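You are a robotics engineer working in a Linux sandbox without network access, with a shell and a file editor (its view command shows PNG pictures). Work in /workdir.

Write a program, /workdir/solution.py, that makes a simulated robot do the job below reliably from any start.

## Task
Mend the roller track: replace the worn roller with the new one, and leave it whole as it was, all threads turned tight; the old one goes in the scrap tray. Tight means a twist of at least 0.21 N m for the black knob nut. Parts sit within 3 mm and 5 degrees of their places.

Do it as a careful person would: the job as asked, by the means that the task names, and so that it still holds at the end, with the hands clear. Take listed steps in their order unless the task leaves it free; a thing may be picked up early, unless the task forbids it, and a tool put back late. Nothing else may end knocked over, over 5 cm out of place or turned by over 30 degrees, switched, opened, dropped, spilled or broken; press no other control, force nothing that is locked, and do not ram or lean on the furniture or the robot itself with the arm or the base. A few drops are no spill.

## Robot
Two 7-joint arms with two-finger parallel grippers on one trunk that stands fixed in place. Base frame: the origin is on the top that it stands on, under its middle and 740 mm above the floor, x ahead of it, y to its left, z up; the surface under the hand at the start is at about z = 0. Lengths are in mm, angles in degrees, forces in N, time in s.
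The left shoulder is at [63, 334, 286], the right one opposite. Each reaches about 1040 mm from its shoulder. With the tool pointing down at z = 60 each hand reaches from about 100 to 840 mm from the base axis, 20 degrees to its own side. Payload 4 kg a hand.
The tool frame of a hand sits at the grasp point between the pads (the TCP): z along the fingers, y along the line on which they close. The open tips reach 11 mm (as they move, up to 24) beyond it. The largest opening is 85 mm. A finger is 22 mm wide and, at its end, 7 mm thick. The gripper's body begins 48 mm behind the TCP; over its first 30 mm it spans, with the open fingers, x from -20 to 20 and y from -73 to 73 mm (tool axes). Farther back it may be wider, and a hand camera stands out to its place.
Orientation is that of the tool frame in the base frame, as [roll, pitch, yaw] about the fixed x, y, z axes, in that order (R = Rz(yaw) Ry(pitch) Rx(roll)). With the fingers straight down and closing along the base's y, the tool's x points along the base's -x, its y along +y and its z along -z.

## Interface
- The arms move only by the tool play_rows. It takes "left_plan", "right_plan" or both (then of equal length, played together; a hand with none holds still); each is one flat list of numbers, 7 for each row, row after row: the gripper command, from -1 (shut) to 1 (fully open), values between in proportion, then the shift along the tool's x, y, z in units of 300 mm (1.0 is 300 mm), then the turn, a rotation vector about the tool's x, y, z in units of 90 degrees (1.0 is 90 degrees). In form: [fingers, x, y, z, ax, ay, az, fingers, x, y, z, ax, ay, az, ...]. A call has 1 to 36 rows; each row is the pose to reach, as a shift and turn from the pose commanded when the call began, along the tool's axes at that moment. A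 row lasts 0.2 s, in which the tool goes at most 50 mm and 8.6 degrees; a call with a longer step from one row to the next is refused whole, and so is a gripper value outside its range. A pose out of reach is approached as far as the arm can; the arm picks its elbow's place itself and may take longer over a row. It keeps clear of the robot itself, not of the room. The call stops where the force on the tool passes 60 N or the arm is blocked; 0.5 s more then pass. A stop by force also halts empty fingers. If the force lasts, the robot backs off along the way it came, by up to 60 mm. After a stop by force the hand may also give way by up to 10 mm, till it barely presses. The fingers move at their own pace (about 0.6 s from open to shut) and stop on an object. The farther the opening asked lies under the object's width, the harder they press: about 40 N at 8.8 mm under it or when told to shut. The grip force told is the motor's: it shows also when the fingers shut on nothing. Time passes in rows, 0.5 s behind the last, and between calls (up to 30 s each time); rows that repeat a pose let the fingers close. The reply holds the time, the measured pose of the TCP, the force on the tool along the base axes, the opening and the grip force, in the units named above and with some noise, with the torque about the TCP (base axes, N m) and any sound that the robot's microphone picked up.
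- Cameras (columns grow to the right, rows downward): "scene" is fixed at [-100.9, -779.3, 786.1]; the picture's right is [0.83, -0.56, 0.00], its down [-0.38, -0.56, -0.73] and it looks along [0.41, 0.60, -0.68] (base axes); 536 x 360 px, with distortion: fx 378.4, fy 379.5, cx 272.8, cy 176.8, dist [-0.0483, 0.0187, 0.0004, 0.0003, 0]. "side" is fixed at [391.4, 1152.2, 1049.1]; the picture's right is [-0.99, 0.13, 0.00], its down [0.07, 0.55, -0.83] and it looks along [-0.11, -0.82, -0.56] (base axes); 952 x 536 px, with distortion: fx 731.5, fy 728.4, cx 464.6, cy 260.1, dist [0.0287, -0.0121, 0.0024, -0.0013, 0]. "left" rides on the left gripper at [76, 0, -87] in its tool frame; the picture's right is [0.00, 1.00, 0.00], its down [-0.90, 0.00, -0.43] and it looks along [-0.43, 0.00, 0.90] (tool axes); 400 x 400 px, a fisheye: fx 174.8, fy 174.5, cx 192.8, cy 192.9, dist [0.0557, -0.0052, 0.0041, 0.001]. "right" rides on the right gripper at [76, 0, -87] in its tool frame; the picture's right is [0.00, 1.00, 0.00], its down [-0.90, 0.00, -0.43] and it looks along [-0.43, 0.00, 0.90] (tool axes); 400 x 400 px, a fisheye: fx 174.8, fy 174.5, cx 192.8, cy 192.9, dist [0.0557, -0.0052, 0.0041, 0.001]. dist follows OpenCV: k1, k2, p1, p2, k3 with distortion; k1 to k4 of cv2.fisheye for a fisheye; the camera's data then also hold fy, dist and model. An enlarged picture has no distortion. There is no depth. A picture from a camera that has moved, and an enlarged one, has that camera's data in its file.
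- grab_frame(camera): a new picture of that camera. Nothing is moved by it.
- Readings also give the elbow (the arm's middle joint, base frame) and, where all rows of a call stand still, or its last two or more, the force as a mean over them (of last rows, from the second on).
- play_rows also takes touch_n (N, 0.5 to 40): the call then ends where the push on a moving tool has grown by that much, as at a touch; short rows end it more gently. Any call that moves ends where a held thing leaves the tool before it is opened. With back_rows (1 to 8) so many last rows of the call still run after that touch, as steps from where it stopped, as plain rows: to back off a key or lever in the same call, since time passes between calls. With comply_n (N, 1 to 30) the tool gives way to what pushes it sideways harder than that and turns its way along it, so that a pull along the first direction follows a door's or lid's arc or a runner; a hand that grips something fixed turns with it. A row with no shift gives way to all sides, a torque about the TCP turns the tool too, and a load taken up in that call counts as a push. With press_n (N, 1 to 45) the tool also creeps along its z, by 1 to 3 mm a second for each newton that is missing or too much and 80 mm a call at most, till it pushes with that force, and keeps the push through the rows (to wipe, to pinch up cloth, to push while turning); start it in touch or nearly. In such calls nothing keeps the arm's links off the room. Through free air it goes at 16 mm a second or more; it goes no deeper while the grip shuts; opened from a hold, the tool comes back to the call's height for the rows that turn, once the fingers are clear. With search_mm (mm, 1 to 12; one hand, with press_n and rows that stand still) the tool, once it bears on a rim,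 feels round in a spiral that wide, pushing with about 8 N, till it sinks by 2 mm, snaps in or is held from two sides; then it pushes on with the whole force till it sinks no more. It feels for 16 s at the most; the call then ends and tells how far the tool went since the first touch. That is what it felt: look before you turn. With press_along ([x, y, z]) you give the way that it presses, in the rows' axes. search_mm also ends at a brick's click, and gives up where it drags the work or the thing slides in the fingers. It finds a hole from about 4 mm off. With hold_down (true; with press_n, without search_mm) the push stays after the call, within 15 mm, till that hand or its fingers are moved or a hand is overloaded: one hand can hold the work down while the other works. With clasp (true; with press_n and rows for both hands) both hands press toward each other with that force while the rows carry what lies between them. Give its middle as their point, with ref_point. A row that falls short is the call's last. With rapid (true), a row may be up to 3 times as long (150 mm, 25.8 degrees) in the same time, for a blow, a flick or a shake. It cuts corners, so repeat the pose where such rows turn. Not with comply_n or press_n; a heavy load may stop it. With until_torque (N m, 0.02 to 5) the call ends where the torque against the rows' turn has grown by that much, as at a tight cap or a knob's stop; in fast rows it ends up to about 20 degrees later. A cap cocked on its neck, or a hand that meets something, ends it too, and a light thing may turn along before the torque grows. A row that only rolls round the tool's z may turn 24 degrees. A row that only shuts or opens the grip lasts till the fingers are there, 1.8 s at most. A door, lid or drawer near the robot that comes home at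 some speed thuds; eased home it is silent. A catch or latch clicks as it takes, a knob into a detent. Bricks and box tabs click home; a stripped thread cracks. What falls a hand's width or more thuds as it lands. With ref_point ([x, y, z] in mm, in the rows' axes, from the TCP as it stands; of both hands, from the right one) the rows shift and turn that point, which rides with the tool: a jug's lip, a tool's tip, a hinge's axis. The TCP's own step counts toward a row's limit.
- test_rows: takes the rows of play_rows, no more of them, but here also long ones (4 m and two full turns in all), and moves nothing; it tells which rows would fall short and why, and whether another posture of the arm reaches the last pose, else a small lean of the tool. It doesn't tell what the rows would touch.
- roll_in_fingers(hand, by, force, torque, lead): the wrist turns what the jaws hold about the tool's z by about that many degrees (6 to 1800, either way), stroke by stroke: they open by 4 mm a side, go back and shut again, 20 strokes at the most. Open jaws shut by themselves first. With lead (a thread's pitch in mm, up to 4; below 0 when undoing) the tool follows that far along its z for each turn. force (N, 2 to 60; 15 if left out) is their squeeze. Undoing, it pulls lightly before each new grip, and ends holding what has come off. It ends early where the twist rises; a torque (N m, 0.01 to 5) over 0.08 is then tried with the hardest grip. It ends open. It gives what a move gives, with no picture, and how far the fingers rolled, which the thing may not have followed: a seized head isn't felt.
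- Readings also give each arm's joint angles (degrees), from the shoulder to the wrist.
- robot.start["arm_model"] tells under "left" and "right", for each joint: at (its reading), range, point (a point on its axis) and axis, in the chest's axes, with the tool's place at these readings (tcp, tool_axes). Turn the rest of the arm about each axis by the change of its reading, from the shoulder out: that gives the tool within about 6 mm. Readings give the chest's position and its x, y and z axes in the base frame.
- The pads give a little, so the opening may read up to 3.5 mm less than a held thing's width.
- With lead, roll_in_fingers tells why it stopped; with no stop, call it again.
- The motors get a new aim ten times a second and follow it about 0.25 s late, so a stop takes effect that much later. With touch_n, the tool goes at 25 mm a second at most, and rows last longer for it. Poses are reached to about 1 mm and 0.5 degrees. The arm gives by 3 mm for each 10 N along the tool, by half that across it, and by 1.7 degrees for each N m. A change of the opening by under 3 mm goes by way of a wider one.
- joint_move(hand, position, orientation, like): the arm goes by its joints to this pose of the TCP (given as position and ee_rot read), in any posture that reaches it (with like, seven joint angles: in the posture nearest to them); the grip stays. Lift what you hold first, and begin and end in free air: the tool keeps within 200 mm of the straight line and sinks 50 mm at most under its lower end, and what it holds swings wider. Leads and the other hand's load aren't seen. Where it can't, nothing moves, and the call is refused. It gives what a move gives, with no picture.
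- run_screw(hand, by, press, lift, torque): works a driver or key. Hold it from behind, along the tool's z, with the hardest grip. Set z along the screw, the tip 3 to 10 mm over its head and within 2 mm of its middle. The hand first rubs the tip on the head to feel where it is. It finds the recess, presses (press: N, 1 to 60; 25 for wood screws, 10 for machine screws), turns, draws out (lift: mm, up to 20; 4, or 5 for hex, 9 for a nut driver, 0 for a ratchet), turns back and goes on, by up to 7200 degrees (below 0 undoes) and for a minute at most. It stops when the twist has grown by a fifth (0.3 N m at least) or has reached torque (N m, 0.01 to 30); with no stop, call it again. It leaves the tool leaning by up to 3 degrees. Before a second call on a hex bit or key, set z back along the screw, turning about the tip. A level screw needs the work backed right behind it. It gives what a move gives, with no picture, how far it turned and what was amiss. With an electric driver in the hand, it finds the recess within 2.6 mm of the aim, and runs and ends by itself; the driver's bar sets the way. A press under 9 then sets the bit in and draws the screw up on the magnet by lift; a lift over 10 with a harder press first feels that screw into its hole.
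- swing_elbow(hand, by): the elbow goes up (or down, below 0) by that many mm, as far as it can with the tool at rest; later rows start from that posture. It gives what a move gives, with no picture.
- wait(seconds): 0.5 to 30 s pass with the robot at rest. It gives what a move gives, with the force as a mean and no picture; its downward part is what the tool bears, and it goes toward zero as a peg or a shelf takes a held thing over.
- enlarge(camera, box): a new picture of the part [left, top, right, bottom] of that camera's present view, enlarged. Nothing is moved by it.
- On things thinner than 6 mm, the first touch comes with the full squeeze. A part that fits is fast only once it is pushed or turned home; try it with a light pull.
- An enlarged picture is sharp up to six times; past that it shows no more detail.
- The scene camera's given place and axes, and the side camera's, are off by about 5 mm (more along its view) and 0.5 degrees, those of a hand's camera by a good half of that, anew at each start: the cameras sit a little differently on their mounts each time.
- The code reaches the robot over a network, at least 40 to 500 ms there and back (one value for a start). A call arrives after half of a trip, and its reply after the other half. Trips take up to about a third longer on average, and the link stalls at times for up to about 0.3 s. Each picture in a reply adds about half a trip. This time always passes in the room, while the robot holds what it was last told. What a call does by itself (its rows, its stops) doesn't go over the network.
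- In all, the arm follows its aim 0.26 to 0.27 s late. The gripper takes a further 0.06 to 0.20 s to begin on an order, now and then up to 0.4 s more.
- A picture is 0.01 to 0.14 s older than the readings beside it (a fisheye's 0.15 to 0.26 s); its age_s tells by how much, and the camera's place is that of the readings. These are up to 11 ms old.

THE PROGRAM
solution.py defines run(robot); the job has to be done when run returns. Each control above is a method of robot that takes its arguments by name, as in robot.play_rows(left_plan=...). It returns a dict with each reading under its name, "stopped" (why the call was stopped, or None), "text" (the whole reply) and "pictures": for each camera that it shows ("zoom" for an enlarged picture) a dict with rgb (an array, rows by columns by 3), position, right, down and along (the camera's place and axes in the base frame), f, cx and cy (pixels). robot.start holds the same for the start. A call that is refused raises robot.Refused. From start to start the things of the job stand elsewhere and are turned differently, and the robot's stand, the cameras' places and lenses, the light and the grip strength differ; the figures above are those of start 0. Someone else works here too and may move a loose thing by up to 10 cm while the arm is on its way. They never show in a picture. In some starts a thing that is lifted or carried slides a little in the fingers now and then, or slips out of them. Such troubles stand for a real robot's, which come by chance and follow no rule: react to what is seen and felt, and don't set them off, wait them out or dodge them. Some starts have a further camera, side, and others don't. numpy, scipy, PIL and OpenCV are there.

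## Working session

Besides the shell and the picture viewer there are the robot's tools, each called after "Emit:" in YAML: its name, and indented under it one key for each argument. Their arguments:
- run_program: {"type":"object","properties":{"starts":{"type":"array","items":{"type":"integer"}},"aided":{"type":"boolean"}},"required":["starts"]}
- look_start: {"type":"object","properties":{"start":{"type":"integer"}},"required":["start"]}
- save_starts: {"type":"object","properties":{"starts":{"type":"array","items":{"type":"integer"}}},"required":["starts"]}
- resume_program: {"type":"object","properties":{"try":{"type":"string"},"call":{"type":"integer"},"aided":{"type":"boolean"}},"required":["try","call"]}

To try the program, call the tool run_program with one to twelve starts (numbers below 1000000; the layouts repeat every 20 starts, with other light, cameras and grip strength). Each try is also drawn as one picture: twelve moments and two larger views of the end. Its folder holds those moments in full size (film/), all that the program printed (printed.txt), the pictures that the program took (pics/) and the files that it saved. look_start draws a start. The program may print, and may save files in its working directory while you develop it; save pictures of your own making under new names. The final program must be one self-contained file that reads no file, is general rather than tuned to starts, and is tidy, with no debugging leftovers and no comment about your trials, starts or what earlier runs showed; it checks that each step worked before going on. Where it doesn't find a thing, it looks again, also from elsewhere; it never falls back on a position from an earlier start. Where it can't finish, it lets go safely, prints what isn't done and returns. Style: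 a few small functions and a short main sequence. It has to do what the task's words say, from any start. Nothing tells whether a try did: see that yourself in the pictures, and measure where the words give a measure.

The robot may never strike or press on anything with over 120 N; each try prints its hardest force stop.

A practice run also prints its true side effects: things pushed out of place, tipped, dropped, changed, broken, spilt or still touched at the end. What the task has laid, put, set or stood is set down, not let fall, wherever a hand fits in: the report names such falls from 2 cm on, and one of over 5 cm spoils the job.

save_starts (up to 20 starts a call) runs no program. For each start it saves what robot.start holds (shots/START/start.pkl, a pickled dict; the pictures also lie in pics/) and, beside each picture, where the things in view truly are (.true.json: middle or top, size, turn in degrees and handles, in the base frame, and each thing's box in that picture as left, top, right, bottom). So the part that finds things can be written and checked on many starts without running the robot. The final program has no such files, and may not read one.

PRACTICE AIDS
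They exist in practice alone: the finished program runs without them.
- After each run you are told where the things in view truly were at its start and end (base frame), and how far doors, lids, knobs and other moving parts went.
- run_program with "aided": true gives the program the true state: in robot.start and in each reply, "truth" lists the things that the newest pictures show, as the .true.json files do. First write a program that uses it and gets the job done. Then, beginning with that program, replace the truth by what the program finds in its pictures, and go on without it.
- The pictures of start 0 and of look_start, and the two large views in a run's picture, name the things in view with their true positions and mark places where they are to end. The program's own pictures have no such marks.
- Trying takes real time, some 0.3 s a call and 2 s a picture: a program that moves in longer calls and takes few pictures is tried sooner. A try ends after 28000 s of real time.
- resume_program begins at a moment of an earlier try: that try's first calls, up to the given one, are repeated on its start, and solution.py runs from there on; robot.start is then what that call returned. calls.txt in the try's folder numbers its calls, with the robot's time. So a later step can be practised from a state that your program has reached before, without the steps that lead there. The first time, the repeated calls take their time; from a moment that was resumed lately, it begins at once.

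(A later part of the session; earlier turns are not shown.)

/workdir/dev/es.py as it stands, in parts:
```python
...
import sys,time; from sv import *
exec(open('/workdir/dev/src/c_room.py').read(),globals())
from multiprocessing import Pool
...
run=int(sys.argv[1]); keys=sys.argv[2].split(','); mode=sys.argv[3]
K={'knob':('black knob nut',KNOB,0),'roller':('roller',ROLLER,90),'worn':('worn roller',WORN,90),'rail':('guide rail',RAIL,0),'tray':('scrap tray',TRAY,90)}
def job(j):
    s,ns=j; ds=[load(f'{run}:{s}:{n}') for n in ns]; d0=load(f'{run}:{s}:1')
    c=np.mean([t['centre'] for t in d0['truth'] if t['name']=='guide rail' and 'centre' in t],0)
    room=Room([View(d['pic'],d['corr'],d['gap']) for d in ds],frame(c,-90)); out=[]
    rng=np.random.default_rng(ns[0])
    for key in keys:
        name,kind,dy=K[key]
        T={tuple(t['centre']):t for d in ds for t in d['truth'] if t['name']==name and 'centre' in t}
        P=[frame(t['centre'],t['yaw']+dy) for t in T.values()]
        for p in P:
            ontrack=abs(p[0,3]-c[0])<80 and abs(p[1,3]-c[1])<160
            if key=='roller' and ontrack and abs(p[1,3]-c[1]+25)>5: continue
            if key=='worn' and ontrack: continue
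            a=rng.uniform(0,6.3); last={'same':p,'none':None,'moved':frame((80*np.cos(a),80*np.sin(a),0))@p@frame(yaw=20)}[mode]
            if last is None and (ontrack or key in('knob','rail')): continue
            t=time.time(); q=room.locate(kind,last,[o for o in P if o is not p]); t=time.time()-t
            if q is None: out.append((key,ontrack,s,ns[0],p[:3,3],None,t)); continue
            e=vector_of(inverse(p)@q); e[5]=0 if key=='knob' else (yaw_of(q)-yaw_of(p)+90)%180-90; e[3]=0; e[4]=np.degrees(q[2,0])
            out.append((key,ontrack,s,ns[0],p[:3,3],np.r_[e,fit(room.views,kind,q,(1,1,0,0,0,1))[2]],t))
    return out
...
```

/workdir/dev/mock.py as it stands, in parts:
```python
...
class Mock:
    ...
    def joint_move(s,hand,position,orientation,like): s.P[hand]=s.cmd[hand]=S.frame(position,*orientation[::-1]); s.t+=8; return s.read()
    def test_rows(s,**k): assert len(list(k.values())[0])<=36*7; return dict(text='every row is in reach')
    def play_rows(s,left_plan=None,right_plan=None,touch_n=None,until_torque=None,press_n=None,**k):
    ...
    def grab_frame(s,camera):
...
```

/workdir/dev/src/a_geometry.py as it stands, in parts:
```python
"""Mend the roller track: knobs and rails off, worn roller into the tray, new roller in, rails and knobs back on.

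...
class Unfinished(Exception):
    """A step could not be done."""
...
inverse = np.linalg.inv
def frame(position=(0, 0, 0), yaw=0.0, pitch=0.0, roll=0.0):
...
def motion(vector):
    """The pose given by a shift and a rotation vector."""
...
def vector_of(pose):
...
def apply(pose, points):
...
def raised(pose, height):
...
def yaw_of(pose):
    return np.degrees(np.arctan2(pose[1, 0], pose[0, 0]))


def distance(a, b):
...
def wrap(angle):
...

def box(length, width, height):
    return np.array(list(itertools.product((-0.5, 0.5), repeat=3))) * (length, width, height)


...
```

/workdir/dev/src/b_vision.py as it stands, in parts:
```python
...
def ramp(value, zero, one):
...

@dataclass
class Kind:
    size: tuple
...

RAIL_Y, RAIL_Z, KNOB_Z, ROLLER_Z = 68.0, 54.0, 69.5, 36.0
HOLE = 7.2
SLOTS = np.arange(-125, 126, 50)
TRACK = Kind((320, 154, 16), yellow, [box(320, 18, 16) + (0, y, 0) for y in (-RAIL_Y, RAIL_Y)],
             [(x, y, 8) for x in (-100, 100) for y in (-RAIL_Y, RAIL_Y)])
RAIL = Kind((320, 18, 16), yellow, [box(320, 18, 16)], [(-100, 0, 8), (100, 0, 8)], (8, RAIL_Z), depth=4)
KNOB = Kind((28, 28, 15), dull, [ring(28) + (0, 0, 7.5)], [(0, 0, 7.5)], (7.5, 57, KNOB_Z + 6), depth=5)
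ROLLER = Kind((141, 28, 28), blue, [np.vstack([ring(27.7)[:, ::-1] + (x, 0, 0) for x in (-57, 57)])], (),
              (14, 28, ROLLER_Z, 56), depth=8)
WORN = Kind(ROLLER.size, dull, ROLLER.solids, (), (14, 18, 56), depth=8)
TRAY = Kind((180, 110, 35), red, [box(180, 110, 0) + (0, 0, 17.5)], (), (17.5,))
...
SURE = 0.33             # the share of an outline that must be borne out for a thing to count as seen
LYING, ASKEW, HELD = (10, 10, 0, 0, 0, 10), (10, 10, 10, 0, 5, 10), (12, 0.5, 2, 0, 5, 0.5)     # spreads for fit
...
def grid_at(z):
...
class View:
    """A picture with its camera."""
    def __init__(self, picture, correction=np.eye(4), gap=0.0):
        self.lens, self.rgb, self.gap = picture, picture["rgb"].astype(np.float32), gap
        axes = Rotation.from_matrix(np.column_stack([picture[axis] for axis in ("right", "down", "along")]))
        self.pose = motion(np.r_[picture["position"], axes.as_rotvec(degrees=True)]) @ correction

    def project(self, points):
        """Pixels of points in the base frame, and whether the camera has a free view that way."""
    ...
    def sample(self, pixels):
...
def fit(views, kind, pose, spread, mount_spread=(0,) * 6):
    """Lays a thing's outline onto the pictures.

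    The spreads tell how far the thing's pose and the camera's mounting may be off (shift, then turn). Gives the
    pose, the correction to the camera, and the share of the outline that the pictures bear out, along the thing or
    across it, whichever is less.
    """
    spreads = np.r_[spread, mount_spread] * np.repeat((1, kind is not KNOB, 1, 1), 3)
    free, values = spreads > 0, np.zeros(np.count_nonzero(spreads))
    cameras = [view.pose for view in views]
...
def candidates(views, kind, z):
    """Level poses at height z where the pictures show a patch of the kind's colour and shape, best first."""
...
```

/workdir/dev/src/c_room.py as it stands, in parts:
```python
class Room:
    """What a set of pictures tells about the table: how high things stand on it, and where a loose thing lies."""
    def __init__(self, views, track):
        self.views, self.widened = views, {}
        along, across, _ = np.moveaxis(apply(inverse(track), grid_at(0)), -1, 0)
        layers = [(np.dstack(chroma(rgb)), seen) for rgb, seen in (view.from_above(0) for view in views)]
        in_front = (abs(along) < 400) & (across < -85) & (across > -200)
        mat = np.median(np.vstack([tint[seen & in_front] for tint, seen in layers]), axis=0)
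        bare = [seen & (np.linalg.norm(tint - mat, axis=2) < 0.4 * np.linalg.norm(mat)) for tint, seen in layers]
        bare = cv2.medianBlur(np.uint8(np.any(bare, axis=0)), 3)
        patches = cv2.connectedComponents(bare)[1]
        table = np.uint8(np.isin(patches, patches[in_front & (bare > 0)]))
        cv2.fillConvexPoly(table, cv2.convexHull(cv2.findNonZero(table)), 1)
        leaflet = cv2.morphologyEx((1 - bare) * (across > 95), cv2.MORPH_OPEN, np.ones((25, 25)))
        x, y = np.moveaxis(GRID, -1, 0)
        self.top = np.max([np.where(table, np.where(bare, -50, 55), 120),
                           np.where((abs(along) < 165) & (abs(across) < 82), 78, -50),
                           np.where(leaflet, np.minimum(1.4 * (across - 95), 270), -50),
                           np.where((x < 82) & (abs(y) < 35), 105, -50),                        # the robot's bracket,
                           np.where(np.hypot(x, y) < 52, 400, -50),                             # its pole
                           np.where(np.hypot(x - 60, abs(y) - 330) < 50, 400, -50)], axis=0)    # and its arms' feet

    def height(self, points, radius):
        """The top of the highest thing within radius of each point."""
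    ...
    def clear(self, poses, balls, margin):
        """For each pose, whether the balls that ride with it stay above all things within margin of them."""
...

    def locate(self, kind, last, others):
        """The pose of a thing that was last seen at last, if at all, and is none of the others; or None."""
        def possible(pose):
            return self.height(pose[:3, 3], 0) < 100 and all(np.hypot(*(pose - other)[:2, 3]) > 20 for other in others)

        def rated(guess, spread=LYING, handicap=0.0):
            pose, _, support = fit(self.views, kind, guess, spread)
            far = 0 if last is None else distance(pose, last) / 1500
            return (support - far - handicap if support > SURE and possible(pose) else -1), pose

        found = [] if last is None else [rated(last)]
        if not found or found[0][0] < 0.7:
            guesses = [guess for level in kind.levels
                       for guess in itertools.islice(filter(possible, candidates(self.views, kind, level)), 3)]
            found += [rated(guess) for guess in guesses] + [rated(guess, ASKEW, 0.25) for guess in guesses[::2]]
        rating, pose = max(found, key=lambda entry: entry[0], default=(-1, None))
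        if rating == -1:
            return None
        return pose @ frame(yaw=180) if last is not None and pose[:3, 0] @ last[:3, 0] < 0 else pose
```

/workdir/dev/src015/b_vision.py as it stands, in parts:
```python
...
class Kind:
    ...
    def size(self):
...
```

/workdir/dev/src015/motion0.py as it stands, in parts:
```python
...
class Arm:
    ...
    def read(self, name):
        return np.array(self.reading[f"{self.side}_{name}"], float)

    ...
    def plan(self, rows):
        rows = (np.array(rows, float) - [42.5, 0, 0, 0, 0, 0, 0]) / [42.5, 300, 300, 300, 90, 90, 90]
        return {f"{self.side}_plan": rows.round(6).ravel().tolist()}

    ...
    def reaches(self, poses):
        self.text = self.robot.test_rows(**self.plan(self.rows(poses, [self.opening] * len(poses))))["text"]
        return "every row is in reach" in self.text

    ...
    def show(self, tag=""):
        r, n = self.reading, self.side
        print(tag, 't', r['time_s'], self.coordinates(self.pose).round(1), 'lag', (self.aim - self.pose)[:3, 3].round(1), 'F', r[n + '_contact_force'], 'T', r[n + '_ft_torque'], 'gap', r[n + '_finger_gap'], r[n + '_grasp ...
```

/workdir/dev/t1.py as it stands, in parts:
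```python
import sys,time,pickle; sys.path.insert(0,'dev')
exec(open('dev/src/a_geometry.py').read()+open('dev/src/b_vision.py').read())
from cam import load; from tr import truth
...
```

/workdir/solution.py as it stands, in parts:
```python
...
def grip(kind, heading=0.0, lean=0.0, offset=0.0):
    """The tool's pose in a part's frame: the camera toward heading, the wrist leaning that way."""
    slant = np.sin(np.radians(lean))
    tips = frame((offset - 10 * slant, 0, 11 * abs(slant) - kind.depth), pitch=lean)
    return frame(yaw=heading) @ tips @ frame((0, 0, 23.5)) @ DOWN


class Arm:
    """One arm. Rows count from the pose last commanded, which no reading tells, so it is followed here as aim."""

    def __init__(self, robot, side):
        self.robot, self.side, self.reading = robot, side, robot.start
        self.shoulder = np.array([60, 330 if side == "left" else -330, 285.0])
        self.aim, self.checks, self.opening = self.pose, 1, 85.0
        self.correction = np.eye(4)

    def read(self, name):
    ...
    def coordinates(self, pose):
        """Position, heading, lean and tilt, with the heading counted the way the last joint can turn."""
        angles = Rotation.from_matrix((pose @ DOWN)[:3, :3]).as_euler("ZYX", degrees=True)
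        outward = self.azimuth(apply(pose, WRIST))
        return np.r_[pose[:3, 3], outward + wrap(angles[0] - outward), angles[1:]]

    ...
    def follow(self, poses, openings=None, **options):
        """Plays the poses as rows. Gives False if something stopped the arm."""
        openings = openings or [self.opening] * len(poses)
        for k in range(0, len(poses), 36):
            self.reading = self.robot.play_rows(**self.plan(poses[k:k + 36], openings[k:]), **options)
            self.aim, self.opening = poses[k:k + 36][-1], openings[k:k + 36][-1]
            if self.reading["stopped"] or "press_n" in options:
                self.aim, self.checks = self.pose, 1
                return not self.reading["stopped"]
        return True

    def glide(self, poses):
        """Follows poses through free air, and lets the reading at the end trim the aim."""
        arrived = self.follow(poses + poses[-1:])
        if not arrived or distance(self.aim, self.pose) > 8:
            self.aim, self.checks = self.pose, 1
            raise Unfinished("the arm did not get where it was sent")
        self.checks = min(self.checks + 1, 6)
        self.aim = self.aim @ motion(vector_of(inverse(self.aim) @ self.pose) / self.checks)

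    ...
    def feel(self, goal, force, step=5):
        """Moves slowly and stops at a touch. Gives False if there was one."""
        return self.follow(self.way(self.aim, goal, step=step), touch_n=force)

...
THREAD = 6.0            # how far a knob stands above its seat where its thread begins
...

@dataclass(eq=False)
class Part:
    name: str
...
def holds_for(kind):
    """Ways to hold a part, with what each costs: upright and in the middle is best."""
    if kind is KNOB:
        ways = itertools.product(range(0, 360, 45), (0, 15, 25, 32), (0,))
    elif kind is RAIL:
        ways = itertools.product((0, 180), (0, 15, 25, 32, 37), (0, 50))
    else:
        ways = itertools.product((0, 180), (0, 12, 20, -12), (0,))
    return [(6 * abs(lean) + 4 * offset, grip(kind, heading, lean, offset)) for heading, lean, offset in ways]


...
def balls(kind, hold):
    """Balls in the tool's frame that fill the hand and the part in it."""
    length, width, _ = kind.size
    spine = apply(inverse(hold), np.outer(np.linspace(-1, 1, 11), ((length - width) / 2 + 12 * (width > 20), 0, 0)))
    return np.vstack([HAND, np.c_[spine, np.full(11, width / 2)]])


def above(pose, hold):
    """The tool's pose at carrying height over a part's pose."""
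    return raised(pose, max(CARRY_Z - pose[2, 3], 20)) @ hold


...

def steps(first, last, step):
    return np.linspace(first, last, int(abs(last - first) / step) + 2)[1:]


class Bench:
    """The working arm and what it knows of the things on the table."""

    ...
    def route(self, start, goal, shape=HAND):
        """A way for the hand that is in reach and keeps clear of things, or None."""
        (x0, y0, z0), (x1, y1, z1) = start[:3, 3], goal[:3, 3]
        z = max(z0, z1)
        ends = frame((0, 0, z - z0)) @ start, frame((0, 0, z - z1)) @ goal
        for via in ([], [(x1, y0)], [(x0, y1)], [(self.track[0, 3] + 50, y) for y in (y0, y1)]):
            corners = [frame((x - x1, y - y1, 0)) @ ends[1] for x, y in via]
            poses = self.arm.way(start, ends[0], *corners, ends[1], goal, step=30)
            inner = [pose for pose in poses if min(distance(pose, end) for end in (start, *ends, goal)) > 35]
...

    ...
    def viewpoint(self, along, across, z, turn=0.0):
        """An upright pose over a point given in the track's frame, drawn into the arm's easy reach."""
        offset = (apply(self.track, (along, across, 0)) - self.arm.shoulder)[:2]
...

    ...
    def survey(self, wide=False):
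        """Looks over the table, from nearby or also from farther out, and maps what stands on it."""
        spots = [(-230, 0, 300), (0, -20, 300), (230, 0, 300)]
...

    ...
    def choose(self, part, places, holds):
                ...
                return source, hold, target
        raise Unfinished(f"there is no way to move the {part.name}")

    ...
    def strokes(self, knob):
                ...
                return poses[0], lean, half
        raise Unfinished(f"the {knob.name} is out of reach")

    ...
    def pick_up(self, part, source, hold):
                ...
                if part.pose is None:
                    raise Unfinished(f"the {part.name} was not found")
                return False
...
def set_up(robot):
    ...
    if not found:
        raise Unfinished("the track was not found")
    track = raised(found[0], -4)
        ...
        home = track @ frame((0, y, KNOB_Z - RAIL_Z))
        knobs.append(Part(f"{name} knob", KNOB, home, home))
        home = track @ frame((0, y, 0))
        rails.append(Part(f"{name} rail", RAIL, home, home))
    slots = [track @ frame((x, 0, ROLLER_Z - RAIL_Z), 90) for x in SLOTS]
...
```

View /tmp/m1.png

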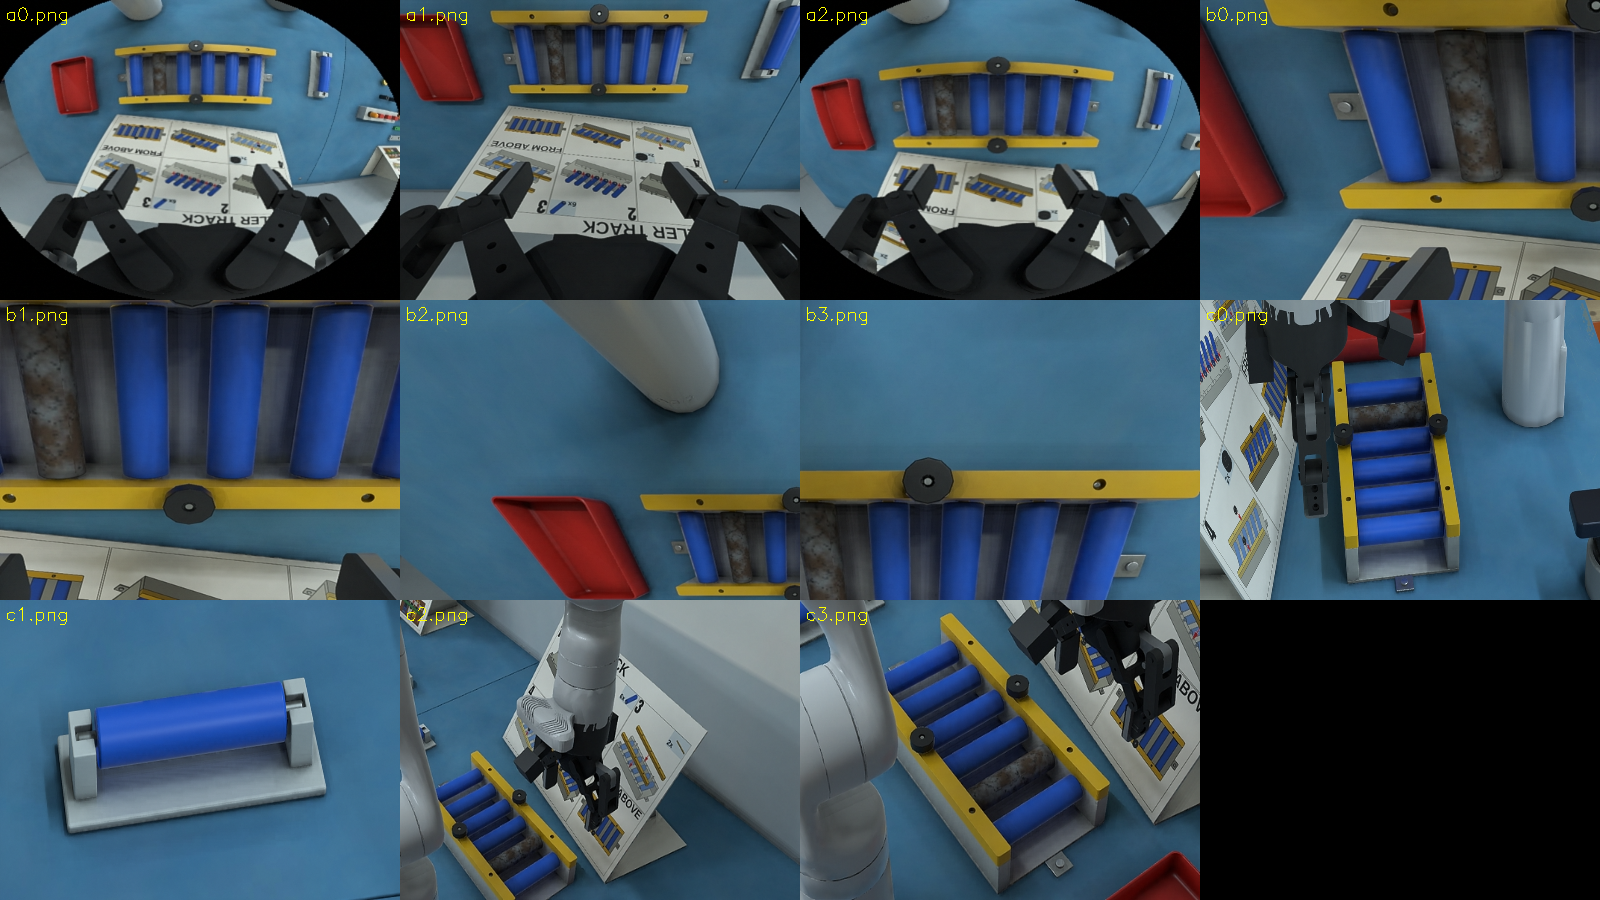

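```bash
cd /workdir/dev; python3 - <<'EOF'
s=open('src/c_room.py').read()
i=s.index('    def locate(self')
s=s[:i]+'''    def locate(self, kind, last, others, views, least):
        """The pose of a thing that was last seen at last, if at all, and is none of the others; or None."""
        def possible(pose):
            return self.height(pose[:3, 3], 0) < 100 and all(np.hypot(*(pose - other)[:2, 3]) > 20 for other in others)

        def rated(guess, spread=LYING, doubt=0.0):
            pose, _, support = fit(views, kind, guess, spread)
            if last is not None:
                doubt += max(np.hypot(*(pose - last)[:2, 3]) - 110, 0) / 500
            return (support - doubt) * possible(pose), pose

        found = [(0, None) if last is None else rated(last)]
        for level in kind.levels if found[0][0] < 0.7 else ():
            guesses = [guess for guess in candidates(views, kind, level)
                       if possible(guess) and (level > 30) == (self.height(guess[:3, 3], 0) == TRACK_TOP)]
            found += [rated(guess) for guess in guesses[:4]] + [rated(guess, ASKEW, 0.2) for guess in guesses[:1]]
        rating, pose = max(found, key=lambda entry: entry[0])
        if rating < least:
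            return None
        return pose @ frame(yaw=180) if last is not None and pose[:3, 0] @ last[:3, 0] < 0 else pose
'''
s=s.replace("(abs(across) < 82), 78, -50)","(abs(across) < 82), TRACK_TOP, -50)")
open('src/c_room.py','w').write(s)
s=open('src/b_vision.py').read()
s=s.replace("RAIL_Y, RAIL_Z, KNOB_Z, ROLLER_Z = 68.0, 54.0, 69.5, 36.0\nHOLE = 7.2\n","RAIL_Y, RAIL_Z, KNOB_Z, ROLLER_Z, TRACK_TOP, HOLE = 68.0, 54.0, 69.5, 36.0, 78.0, 7.2\nTHREAD = 6.0            # how far a knob stands above its seat where its thread begins; the pitch is 1 mm\n")
s=s.replace("(7.5, 57, KNOB_Z + 6)","(7.5, 57, KNOB_Z + THREAD)").replace("@dataclass\nclass Kind","@dataclass(eq=False)\nclass Kind")
open('src/b_vision.py','w').write(s)
s=open('src/a_geometry.py').read()
s=s.replace("np.arctan2(pose[1, 0], pose[0, 0])","np.arctan2(pose[..., 1, 0], pose[..., 0, 0])")
s=s.replace('''def box(''','''def steps(first, last, step):
    """Even steps, none longer than step, that lead from first to last."""
    return np.linspace(first, last, int(abs(last - first) / step) + 2)[1:]


def box(''')
open('src/a_geometry.py','w').write(s)
EOF
sed -i 's/room.locate(kind,last,\[o for o in P if o is not p\])/room.locate(kind,last,[o for o in P if o is not p],room.views,0.45)/' es.py
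cat > src/d_arm.py <<'EOF'


# ---------------------------------------------------------------- the arm

DOWN = frame(roll=180)
WRIST = np.array([0, 0, -310, 1.0])
OPEN, SHUT = 38.0, 0.0
HAND = np.array([(0, -23, 13, 11), (0, 23, 13, 11), (0, -33, -22, 16), (0, 33, -22, 16), (0, -36, -62, 20),
                 (0, 36, -62, 20), (76, 0, -90, 22), (-58, 0, -95, 24), (0, 0, -120, 46), (0, 0, -200, 46),
                 (0, 0, -280, 46)], float)     # balls (x, y, z, radius) that fill the hand


class Arm:
    """One arm. Rows count from the pose last commanded, which no reading tells, so it is followed here as aim."""

    def __init__(self, robot, side):
        self.robot, self.side, self.reading = robot, side, robot.start
        self.shoulder = np.array([60, 330 if side == "left" else -330, 285.0])
        self.aim, self.checks, self.opening = self.pose, 1, OPEN
        self.correction = np.eye(4)

    def read(self, name):
        return np.array(self.reading[f"{self.side}_{name}"], float)

    @property
    def pose(self):
        return frame(self.read("position"), *self.read("ee_rot")[::-1])

    def look(self):
        picture = self.robot.grab_frame(camera=self.side)["pictures"][self.side]
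        return View(picture, self.correction, self.read("finger_gap"))

    def holds(self, kind):
        return -5 < self.read("finger_gap") - kind.size[1] < 2.5

    def twist(self, centre):
        """The torque against tightening, about the upright axis through centre."""
        lever = (self.read("position") - centre) / 1000
        return (self.read("ft_torque") + np.cross(lever, self.read("contact_force")))[2]

    # ---- reach

    def azimuth(self, point):
        return np.degrees(np.arctan2(point[..., 1] - self.shoulder[1], point[..., 0] - self.shoulder[0]))

    def comfortable(self, poses):
        """For each pose, whether the elbow and the last joint stay well inside their ranges."""
        poses = np.asarray(poses)
        wrists = poses[..., :3, :] @ WRIST
        span = np.linalg.norm(wrists - self.shoulder, axis=-1)
        return (span > 248) & (span < 715) & (abs(wrap(yaw_of(poses) - self.azimuth(wrists))) < 150)

    def reaches(self, *legs):
        """Asks the robot whether it can follow these lists of poses, one after the other."""
        poses = [pose for leg in legs for pose in leg[::-(len(leg) * len(legs) // 36 + 1)][::-1]]
        return "every row is in reach" in self.robot.test_rows(**self.plan(poses, [OPEN] * 36))["text"]

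    def lifted(self, pose, z):
        """The pose at height z or above, drawn toward the shoulder if it would be out of reach up there."""
        pose = raised(pose, max(z - pose[2, 3], 0))
        x, y, up = pose[:3] @ WRIST - self.shoulder
        excess = min(np.sqrt(max(714 ** 2 - up ** 2, 0)) / np.hypot(x, y) - 1, 0)
        return frame((x * excess, y * excess, 0)) @ pose

    # ---- ways

    def coordinates(self, pose):
        """Position, heading, lean and tilt, with the heading counted the way the last joint can turn."""
        angles = Rotation.from_matrix((pose @ DOWN)[:3, :3]).as_euler("ZYX", degrees=True)
        outward = self.azimuth(pose[:3] @ WRIST)
        return np.r_[pose[:3, 3], outward + wrap(angles[0] - outward), angles[1:]]

    def way(self, start, goal, step=35, bend=0, turning=(0, 1)):
        """Poses, one for each row, from start to goal: bent round the shoulder, and turning over a part of the way."""
        a, b, share = self.coordinates(start), self.coordinates(goal), np.linspace(0, 1, 51)
        path = a + (b - a) * np.repeat([share, ramp(share, *turning)], 3, axis=0).T
        plane = (path[:, :2] - self.shoulder[:2]) @ (1, 1j)
        detour = bend * (plane[0] * (plane[-1] / plane[0]) ** share - plane)
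        path[:, :2] += np.c_[detour.real, detour.imag]
        moves = np.diff(path, axis=0, prepend=path[:1])
        rows = np.cumsum(np.maximum(np.linalg.norm(moves[:, :3], axis=1) / step, abs(moves[:, 3:]).sum(axis=1) / 8))
        path = np.transpose([np.interp(steps(0, rows[-1], 1), rows, column) for column in path.T])
        poses = np.tile(np.eye(4), (len(path), 1, 1))
        poses[:, :3, :3] = Rotation.from_euler("ZYX", path[:, 3:], degrees=True).as_matrix()
        poses[:, :3, 3] = path[:, :3]
        return list(poses @ DOWN)

    def arch(self, start, goal, z, bend=1, turning=(0, 1)):
        """A way that goes up to height z, across and down again."""
        ends = [self.lifted(pose, max(z, start[2, 3], goal[2, 3])) for pose in (start, goal)]
        return self.way(start, ends[0]) + self.way(*ends, 30, bend, turning) + self.way(ends[1], goal)

    # ---- moving

    def plan(self, poses, openings):
        rows, turn = [], np.zeros(3)
        for pose, opening in zip(poses, openings):
            shift, short = np.split(vector_of(inverse(self.aim) @ pose), 2)
            long = short * (1 - 360 / max(np.linalg.norm(short), 1e-6))
            turn = min(short, long, key=lambda option: np.linalg.norm(option - turn))
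            rows.append([opening / 42.5 - 1, *shift / 300, *turn / 90])
        return {f"{self.side}_plan": np.round(rows, 6).ravel().tolist()}

    def follow(self, poses, openings=None, **options):
        """Plays the poses as rows. Gives False if something stopped the arm."""
        openings = openings or [self.opening] * len(poses)
        for k in range(0, len(poses), 36):
            self.reading = self.robot.play_rows(**self.plan(poses[k:k + 36], openings[k:]), **options)
            self.aim, self.opening = poses[k:k + 36][-1], openings[k:k + 36][-1]
            if self.reading["stopped"] or "press_n" in options or distance(self.aim, self.pose) > 10:
                self.aim, self.checks = self.pose, 1
                return False
        return True

    def glide(self, poses):
        """Follows poses through free air, and lets the reading at the end trim the aim."""
        if not self.follow(poses + poses[-1:]):
            raise Unfinished("the arm did not get where it was sent")
        self.checks = min(self.checks + 1, 6)
        self.aim = self.aim @ motion(vector_of(inverse(self.aim) @ self.pose) / self.checks)

    def move(self, goal, step=35):
        self.glide(self.way(self.aim, goal, step))

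    def feel(self, goal, force, step=5):
        """Moves slowly and stops at a touch. Gives False if there was one."""
        return self.follow(self.way(self.aim, goal, step), touch_n=force)

    def feel_for_hole(self):
        self.follow([self.aim] * 3, press_n=8, search_mm=4, press_along=(-self.aim[2, :3]).tolist())

    def fingers(self, opening):
        self.follow([self.aim], [opening])

    def take_posture(self, pose):
        """Goes by the joints to a high pose, with the elbow up. Gives False if the robot finds no way."""
        sign = 1 if self.side == "right" else -1
        outward, heading = self.azimuth(pose[:3, 3]), self.coordinates(pose)[3]
        try:
            self.reading = self.robot.joint_move(
                hand=self.side, position=pose[:3, 3].tolist(),
                orientation=Rotation.from_matrix(pose[:3, :3]).as_euler("xyz", degrees=True).tolist(),
                like=[sign * outward, 10, 0, 95, 0, 75, sign * (heading - outward)])
        except self.robot.Refused:
            return False
        self.aim, self.checks = (self.pose, 1) if distance(pose, self.pose) > 3 else (pose, 6)
        return True

    def mend_posture(self):
        """The elbow drifts aside as the arm works, which would bring the first joint to its end."""
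        first = self.read("joint angles")[0] * (1 if self.side == "right" else -1)
        if abs(first - self.azimuth(self.aim[:3, 3])) > 20:
            self.take_posture(self.aim)

    def unfold(self, pose):
        """Rises above all things and goes to a high pose, from whatever posture the arm is in."""
        self.follow(self.way(self.aim, self.lifted(self.aim, 380)))
        if not self.take_posture(pose):
            self.follow(self.way(self.aim, pose, bend=1))
            self.take_posture(pose)
EOF
cat > src/e_job.py <<'EOF'


# ---------------------------------------------------------------- handling the parts

CARRY_Z = 100.0         # the height of a carried part's middle: just above the knobs
TIGHT = 0.36            # N m; safely above the 0.21 asked for


@dataclass(eq=False)
class Part:
    name: str
    kind: Kind
    home: np.ndarray = None     # its place in the track
    pose: np.ndarray = None     # where it was last seen or put
    seated: bool = False        # whether it is in its place; for a knob, on its stud
    turns: float = 0.0          # how many degrees a knob is unscrewed


def grip(kind, heading=0.0, lean=0.0, offset=0.0):
    """The tool's pose in a part's frame: the camera toward heading, the wrist leaning that way."""
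    slant = np.sin(np.radians(lean))
    tips = frame((offset - 10 * slant, 0, 11 * abs(slant) - kind.depth), pitch=lean)
    return frame(yaw=heading) @ tips @ frame((0, 0, 23.5)) @ DOWN


def holds_for(kind):
    """Ways to hold a part, with what each costs: upright and in the middle is best."""
    if kind is KNOB:
        ways = itertools.product((0,), (0, 15, 25, 32), (0,))
    elif kind is RAIL:
        ways = itertools.product((0, 180), (0, 15, 25, 32, 37), (0, 50))
    else:
        ways = itertools.product((0,), (0, 12, 20, -12), (0,))
    return [(6 * abs(lean) + 4 * offset, grip(kind, heading, lean, offset)) for heading, lean, offset in ways]


def alike(kind, pose):
    """Poses in which a part looks the same as in this one, with what each costs. A rail keeps its way round."""
    if kind is KNOB:
        return [(0, pose @ frame(yaw=yaw)) for yaw in range(0, 360, 30)]
    if kind is RAIL:
        return [(0, pose)]
    return [(10 * abs(roll), pose @ frame(yaw=yaw, roll=roll)) for yaw in (0, 180) for roll in (0, -20, 20)]


def balls(kind, hold):
    """Balls in the tool's frame that fill the hand and the part in it."""
    length, width, _ = kind.size
    spine = np.outer(np.linspace(-1, 1, length // 20), ((length - width) / 2, 0, 0))
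    return np.vstack([HAND, np.c_[apply(inverse(hold), spine), np.full(len(spine), width / 2)]])


def above(pose, hold):
    """The tool's pose at carrying height over a part's pose."""
    return raised(pose, max(CARRY_Z - pose[2, 3], 12)) @ hold


class Bench:
    """The working arm, and what it knows of the things on the table."""

    def __init__(self, arm, track):
        self.arm, self.track, self.room, self.parts = arm, track, None, []
        self.held, self.hold, self.tries = None, None, 0
        self.troubles = (Unfinished, arm.robot.Refused)

    # ---- getting about

    def route(self, start, goal, shape=HAND, heights=(0, 180, 300)):
        """A way for the hand that is in reach and keeps clear of things, or None."""
        if self.room.clear([start, goal], shape, 8).all():
            for way in itertools.product(heights, (0, 1, 2), ((0, 1), (0, 0.2), (0.4, 0.6), (0.8, 1))):
                poses = self.arm.arch(start, goal, *way)
                if self.arm.comfortable(poses).all() and self.room.clear(poses, shape, 8).all():
                    return poses
        return None

    def way_to(self, goal):
        return self.route(self.arm.aim, goal) or self.arm.arch(self.arm.aim, goal, 300)

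    def viewpoint(self, along, across, z, turn=0.0):
        """An upright pose over a point given in the track's frame, drawn into the arm's easy reach."""
        offset = (apply(self.track, (along, across, 0)) - self.arm.shoulder)[:2]
        offset *= np.clip(np.linalg.norm(offset), 215, 590) / np.linalg.norm(offset)
        position = np.r_[self.arm.shoulder[:2] + offset, z]
        return frame(position, self.arm.azimuth(position) + turn) @ DOWN

    def views_from(self, spots):
        views = []
        for spot in spots:
            self.arm.glide(self.arm.arch(self.arm.aim, self.viewpoint(*spot), 0))
            views.append(self.arm.look())
        return views

    # ---- looking

    def calibrate(self, z):
        """Finds the track exactly, and with it how the hand's camera really sits. Gives the slots, worn one first."""
        views = self.views_from([(0, -15, 330)])
        self.track = find_track(views, self.track)
        views += self.views_from([(0, -15, z, turn) for turn in (-90, 90, 0)])
        track, correction, support = fit(views, TRACK, self.track, (20, 20, 0.3, 0, 0, 5), (4, 4, 4, 0.4, 0.4, 0.4))
        slots = [track @ frame((x, 0, ROLLER_Z - RAIL_Z), 90) for x in SLOTS]
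        blues = [share_of(blue, views, apply(slot, np.linspace((-45, 0, 12), (45, 0, 12), 20))) for slot in slots]
        if support < 0.5 or not min(blues) < 0.35 < 0.5 < sorted(blues)[1]:
            return None
        self.track, self.arm.correction = track, correction
        return [slots[k] for k in np.argsort(blues)]

    def survey(self, wide=False):
        """Looks over the table, from nearby or also from farther out, and maps what stands on it."""
        spots = [(-270, -40, 300), (0, -20, 300), (270, -40, 300)]
        if wide:
            spots += [(420, -120, 320, -70), (120, 40, 320, 80), (-120, 40, 320, -80), (-420, -120, 320, 70)]
        if apply(inverse(self.track), self.arm.aim[:3, 3])[0] > 0:
            spots.reverse()
        self.room = Room(self.views_from(spots), self.track)
        self.arm.mend_posture()

    def find(self, part):
        """Finds a loose thing in the last survey's pictures, or else in a wider survey's."""
        others = [other.pose for other in self.parts if other.kind is part.kind and other is not part]
        pose = self.room.locate(part.kind, part.pose, others, self.room.views, 0.45)
        if pose is None:
            self.survey(wide=True)
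            pose = self.room.locate(part.kind, part.pose, others, self.room.views, SURE)
        if pose is None:
            raise Unfinished(f"the {part.name} was not found")
        part.seated = part.home is not None and distance(pose, part.home) < (9 if part.kind is KNOB else 3)
        part.pose = part.home if part.seated else pose

    def measure(self, kind, guess, spread, within):
        """Fits a thing in a new picture from where the hand is. Gives its pose, or None if it is not near guess."""
        pose, _, support = fit([self.arm.look()], kind, guess, spread)
        return pose if support > SURE and distance(pose, guess) < within else None

    # ---- planning

    def free_spots(self, kind, source, hold):
        """Some poses on the bare table for a part held in this way, with what each costs."""
        spots, shape = grid_at(kind.size[2] / 2)[::3, ::3].reshape(-1, 3), balls(kind, hold)
        spots = spots[(apply(inverse(self.track), spots)[:, 1] < RAIL_Y + 10) & (self.room.height(spots, 16) < 0)]
        for yaw in range(0, 360, 45 if kind is KNOB else 90):
            poses = np.tile(frame(yaw=yaw_of(self.track) + yaw), (len(spots), 1, 1))
            poses[:, :3, 3] = spots
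            poses = poses[self.arm.comfortable(poses @ hold)]
            room = sum(self.room.clear(poses @ hold, shape, margin).astype(int) for margin in (8, 22, 40))
            reach = np.linalg.norm(poses[:, :2, 3] - self.arm.shoulder[:2], axis=1)
            fees = np.array([np.inf, 450, 120, 0])[room] + 2 * np.maximum(abs(reach - 400) - 140, 0)
            costs = fees + np.linalg.norm(poses[:, :3, 3] - source[:3, 3], axis=1)
            for _ in range(6):
                if np.isfinite(costs).any():
                    best = np.argmin(costs)
                    yield fees[best], poses[best]
                    costs[np.linalg.norm(poses[:, :3, 3] - poses[best, :3, 3], axis=1) < 70] = np.inf

    def effort(self, pick, place):
        """What a move costs. After a failed try it is shaken up, so that another way gets chosen."""
        twisted = [abs(wrap(yaw_of(pose) - self.arm.azimuth(pose[:3, 3]))) for pose in (pick, place)]
        return (distance(pick, place) + abs(wrap(yaw_of(pick) - yaw_of(place))) + sum(twisted) / 2
                + np.random.uniform(0, 80 * self.tries))

    def choose(self, part, place=None):
        """The plainest way to take a part to a place or a free spot: its pose as gripped, the hold and the target."""
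        arm, kind, options = self.arm, part.kind, []
        for cost, hold in [(0, self.hold)] if self.held else holds_for(kind):
            sources = [(0, arm.aim @ inverse(hold))] if self.held else alike(kind, part.pose)
            sources = [(extra, source) for extra, source in sources if arm.comfortable(source @ hold)]
            if sources:
                targets = self.free_spots(kind, part.pose, hold) if place is None else alike(kind, place)
                options += [(cost + extra + fee + self.effort(source @ hold, target @ hold), source, hold, target)
                            for fee, target in targets if arm.comfortable(target @ hold) for extra, source in sources]
        options.sort(key=lambda option: option[0])
        for heights in ((0,), (180, 300)):
            routes = ((option, self.route(above(*option[1:3]), above(option[3], option[2]), balls(kind, option[2]),
                                          heights)) for option in options)
            for (_, source, hold, target), poses in itertools.islice(filter(lambda entry: entry[1], routes), 30):
                if arm.reaches(self.way_to(above(source, hold)) + [source @ hold], poses + [target @ hold]):
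                    return source, hold, target
        raise Unfinished(f"there is no way to move the {part.name}")

    # ---- picking up and setting down

    def check_grip(self, part):
        if not self.arm.holds(part.kind):
            part.seated = False
            raise Unfinished(f"the {part.name} is not in the fingers")

    def grasp(self, part, pick):
        """Goes down onto a part and shuts the fingers on it."""
        self.arm.feel(pick, force=6)
        if distance(self.arm.pose, pick) < 3.5:
            self.arm.fingers(SHUT)
        self.check_grip(part)

    def lift(self, part, hold):
        start = self.arm.aim
        if not (self.arm.feel(above(start @ inverse(hold), hold), force=20) and self.arm.holds(part.kind)):
            if self.arm.holds(part.kind):
                self.arm.feel(start, force=20)
            raise Unfinished(f"the {part.name} did not come up")
        self.held, self.hold, part.seated = part, hold, False

    def pick_up(self, part, place=None):
        """Grips and lifts a part in a way that suits where it is to go. Gives its pose there."""
        source, hold, target = self.choose(part, place)
        self.arm.glide(self.way_to(above(source, hold)))
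        if not (part.kind is WORN and part.seated):             # it hardly shows against the track's frame
            seen = self.measure(part.kind, part.pose, LYING, within=12)
            if seen is None:
                part.seated = False
                raise Unfinished(f"the {part.name} is no longer where it was")
            source, part.pose = seen @ inverse(part.pose) @ source, seen
            self.arm.move(above(source, hold))
        self.grasp(part, source @ hold)
        if part.kind in (RAIL, ROLLER) and self.measure(part.kind, source, HELD, within=6) is None:
            part.seated = False
            raise Unfinished(f"the {part.name} is not gripped where it should be")
        self.lift(part, hold)
        return target

    def carry(self, target):
        arm, goal = self.arm, above(target, self.hold)
        arm.glide(self.route(arm.aim, goal, balls(self.held.kind, self.hold)) or arm.arch(arm.aim, goal, 0))

    def lower(self, target, snug):
        """Lowers the held part till it rests, feeling for the hole if it is to fit. Gives whether it got down."""
        arm, goal = self.arm, target @ self.hold
        arm.move(above(target, self.hold))
        arm.feel(raised(goal, -5), force=4, step=3)
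        for searches in range(3):
            self.check_grip(self.held)
            if (arm.pose - goal)[2, 3] < 4:
                return True
            if snug and searches < 2:
                arm.feel_for_hole()
        arm.feel(above(target, self.hold), force=20)
        return False

    def deliver(self, target, snug=False):
        """Carries the held part to target, looks whether it has slid in the fingers, and sets it down."""
        part = self.held
        self.carry(target)
        for attempt in range(3):
            self.check_grip(part)
            expected = self.arm.pose @ inverse(self.hold)
            seen = self.measure(part.kind, expected, (3, 3, 3, 0, 0, 0) if part.kind is KNOB else HELD, within=25)
            if seen is not None and (attempt or np.linalg.norm(vector_of(inverse(expected) @ seen)) > 2):
                self.hold = inverse(seen) @ self.arm.pose
            if self.lower(target, snug):
                self.let_go()
                part.pose = target
                return
        raise Unfinished(f"the {part.name} does not go down into its place")

    def lay_aside(self):
        self.deliver(self.choose(self.held)[2])

    def let_go(self):
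        if self.held:
            pose = self.arm.pose @ inverse(self.hold)
            self.held.pose, self.held = frame(pose[:3, 3], yaw_of(pose)), None
        self.arm.fingers(OPEN)
        self.arm.follow(self.arm.way(self.arm.aim, raised(self.arm.aim, max(125 - self.arm.aim[2, 3], 0)), step=20))

    def recover(self):
        """Sets down whatever is in the hand, on a free spot or else right below, and takes the hand up."""
        try:
            if self.held and self.arm.holds(self.held.kind):
                self.lay_aside()
        except self.troubles:
            if self.held and self.arm.holds(self.held.kind):
                self.arm.feel(raised(self.arm.aim, 20 - self.arm.aim[2, 3]), force=4, step=3)
        self.let_go()

    # ---- turning the knobs

    def round_stud(self, knob, lean, angles):
        """Poses of the hand on a knob at its present height, turned by these angles from facing outward."""
        centre = knob.home[:3, 3] + (0, 0, np.clip(knob.turns / 360, 0, THREAD))
        return [frame(centre) @ grip(KNOB, self.arm.azimuth(centre) + angle, lean) for angle in angles]

    def take_hold(self, knob, side):
        """Grips a knob at one side of a stroke, with the least lean that leaves room. Gives lean and half stroke."""
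        for lean in (0, 10, 15, 20, 25, 30, 35):
            angles = np.arange(-140, 141, 10)
            awkward = angles[~self.arm.comfortable(self.round_stud(knob, lean, angles))]
            half = min([*(abs(awkward) - 10), 70 if lean else 140])
            stroke = self.round_stud(knob, lean, np.linspace(side * half, -side * half, 15))
            there = self.way_to(raised(stroke[0], CARRY_Z - KNOB_Z))
            if half >= 60 and self.arm.reaches(there, stroke):
                self.arm.glide(there)
                self.grasp(knob, stroke[0])
                return lean, half
        raise Unfinished(f"the {knob.name} is out of reach")

    def regrip(self, knob, lean, angle):
        """Opens the fingers at the end of a stroke and grips the knob again at its beginning."""
        back = self.round_stud(knob, lean, [angle, *steps(angle, -angle, 8.4 if lean else 23.5), -angle])
        self.arm.follow([self.arm.aim, *back], [OPEN] * len(back) + [SHUT])
        self.check_grip(knob)

    def unscrew(self, knob):
        """Turns a knob, stroke by stroke, till a light pull lifts it."""
        lean, half = self.take_hold(knob, -1)
        while knob.turns < 2 * 360 * THREAD:
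            stroke = self.round_stud(knob, lean, steps(-half, half, 8.4 if lean else 23.5))
            pulled = self.arm.follow(stroke + [raised(stroke[-1], 5)] * 2)
            knob.turns += 2 * half
            if pulled and (self.arm.aim - self.arm.pose)[2, 3] < 2 and self.arm.holds(KNOB):
                knob.turns = 360 * THREAD
                return self.lift(knob, grip(KNOB, lean=lean))
            self.regrip(knob, lean, half)
        raise Unfinished(f"the {knob.name} does not come off")

    def run_down(self, knob):
        """Turns a knob down: swiftly while it runs free, in small steps once it resists. Gives whether it is tight."""
        arm, centre, twists = self.arm, knob.home[:3, 3], []
        lean, half = self.take_hold(knob, 1)
        while knob.turns > -720:
            if twists or not arm.follow(self.round_stud(knob, lean, steps(half, -half, 8.4)), until_torque=0.3):
                for angle in steps(wrap(yaw_of(arm.aim) - arm.azimuth(centre)), -half, 5):
                    arm.follow(self.round_stud(knob, lean, [angle]))
                    twists.append(arm.twist(centre))
                    if sum(twists[-3:]) > 3 * TIGHT or sum(twists[-24:]) > 24 * TIGHT / 3:      # or the fingers slip
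                        knob.turns -= half - angle
                        return True
                twists = twists if np.mean(twists[-6:]) > 0.08 else []
            knob.turns -= 2 * half
            self.regrip(knob, lean, -half)
        return False

    # ---- the steps of the job

    def take_off(self, part):
        """Moves a knob or a rail from the track to a free spot on the table."""
        if part.kind is KNOB and part.seated:
            self.unscrew(part)
            self.lay_aside()
        elif part.pose[2, 3] > 12:
            self.deliver(self.pick_up(part))

    def scrap(self, worn, tray):
        """Lays the worn roller in the tray, and checks that it lies there."""
        self.find(tray)
        if not inside(worn.pose, tray.pose):
            spot = inverse(tray.pose) @ self.pick_up(worn, tray.pose)
            self.carry(tray.pose @ spot)
            seen = self.room.locate(TRAY, tray.pose, [], [self.arm.look()], 0.45)
            if seen is not None and distance(seen, tray.pose) > 8:
                tray.pose = seen
            self.deliver(tray.pose @ spot)
            self.survey()
            self.find(tray)
            self.find(worn)
        if not inside(worn.pose, tray.pose):
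            raise Unfinished(f"the {worn.name} is not in the tray")

    def put_in(self, part):
        """Seats a rail or the new roller in the track, and checks that it lies there."""
        if not part.seated:
            self.deliver(self.pick_up(part, part.home), snug=True)
            if self.measure(part.kind, part.home, LYING, within=3) is None:
                raise Unfinished(f"the {part.name} is not seen in its place")
            part.seated = True

    def screw_on(self, knob):
        """Sets a knob on its stud and tightens it. If it jams early or never grips, it comes off again."""
        if not knob.seated:
            self.deliver(self.pick_up(knob, raised(knob.home, THREAD)), snug=True)
            knob.seated = True
        tight = self.run_down(knob)
        self.let_go()
        if not tight or knob.turns > 360:
            self.take_off(knob)
            raise Unfinished(f"the {knob.name} does not run down its thread")

    def do(self, step, part, *more):
        """Does a step after a new look at the table, and starts it over if it goes wrong."""
        for self.tries in range(7):
            try:
                self.survey(wide=self.tries > 1)
                if not part.seated:
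                    self.find(part)
                return step(part, *more)
            except self.troubles as trouble:
                print(f"Trouble: {trouble}.")
                self.recover()
        raise Unfinished("a step went wrong again and again")


# ---------------------------------------------------------------- the job

def share_of(colour, views, points):
    """How much of these points shows in a colour, over all pictures that see them."""
    shares = [colour(view.sample(pixels[None]))[0][seen] for view in views for pixels, seen in [view.project(points)]]
    return np.concatenate([*shares, [0.5]]).mean()


def inside(pose, tray):
    return (abs(apply(inverse(tray), pose[:3, 3])) < (70, 45, 12)).all()


def find_track(views, known=None):
    """The track's rough pose, with its y away from the robot; the one known so far if the pictures show none."""
    for pose in candidates(views, TRACK, RAIL_Z + 4)[:1]:
        return raised(pose, -4) @ frame(yaw=0 if pose[:2, 1] @ pose[:2, 3] > 0 else 180)
    return known


def set_up(robot):
    """Finds the track, parks the arm that is farther from it and gives the other one's bench."""
    arms = [Arm(robot, side) for side in ("left", "right")]
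    track = find_track([View(picture) for picture in robot.start["pictures"].values()])
    for arm in arms:
        if track is None:
            arm.unfold(frame((330, 0.7 * arm.shoulder[1], 420)) @ DOWN)
            track = find_track([arm.look(), View(robot.grab_frame(camera="scene")["pictures"]["scene"])])
    if track is None:
        raise Unfinished("the track was not found")
    arm, idle = sorted(arms, key=lambda arm: abs(arm.shoulder[1] - track[1, 3]))
    side = np.sign(idle.shoulder[1])
    idle.unfold(frame((160, 680 * side, 400), 75 * side) @ DOWN)
    bench = Bench(arm, track)
    arm.unfold(bench.viewpoint(0, -15, 330))
    return bench


def list_steps(bench):
    """Takes stock of the track's parts. Gives the steps of the job: what each does, how, and to what."""
    slots = bench.calibrate(150) or bench.calibrate(190) or bench.calibrate(230)
    if not slots:
        raise Unfinished("the rails and the worn roller could not be made out")
    sides = (("near", -RAIL_Y), ("far", RAIL_Y))
    knobs = [Part(f"{name} knob", KNOB, bench.track @ frame((0, y, KNOB_Z - RAIL_Z))) for name, y in sides]
    rails = [Part(f"{name} rail", RAIL, bench.track @ frame((0, y, 0))) for name, y in sides]
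    worn = Part("worn roller", WORN, slots[0])
    bench.parts = [*knobs, *rails, worn, *(Part("roller", ROLLER, slot) for slot in slots[1:])]
    for part in bench.parts:
        part.pose, part.seated = part.home, True
    return [*((bench.take_off, part) for part in knobs + rails),
            (bench.scrap, worn, Part("scrap tray", TRAY)),
            *((bench.put_in, part) for part in [Part("new roller", ROLLER, slots[0]), *rails[::-1]]),
            *((bench.screw_on, knob) for knob in knobs[::-1])]


def run(robot):
    todo = None
    try:
        bench = set_up(robot)
        todo = list_steps(bench)
        while todo:
            bench.do(*todo[0])
            todo.pop(0)
        bench.arm.move(bench.arm.lifted(bench.arm.aim, 250))
    except (Unfinished, robot.Refused) as trouble:
        left = [f"{step.__name__.replace('_', ' ')} the {part.name}" for step, part, *_ in todo or ()]
        print(f"Stopped, as {trouble}. Not done: {'the whole job' if todo is None else ', '.join(left) or 'nothing'}.")
EOF
```

```text
(no output)
```

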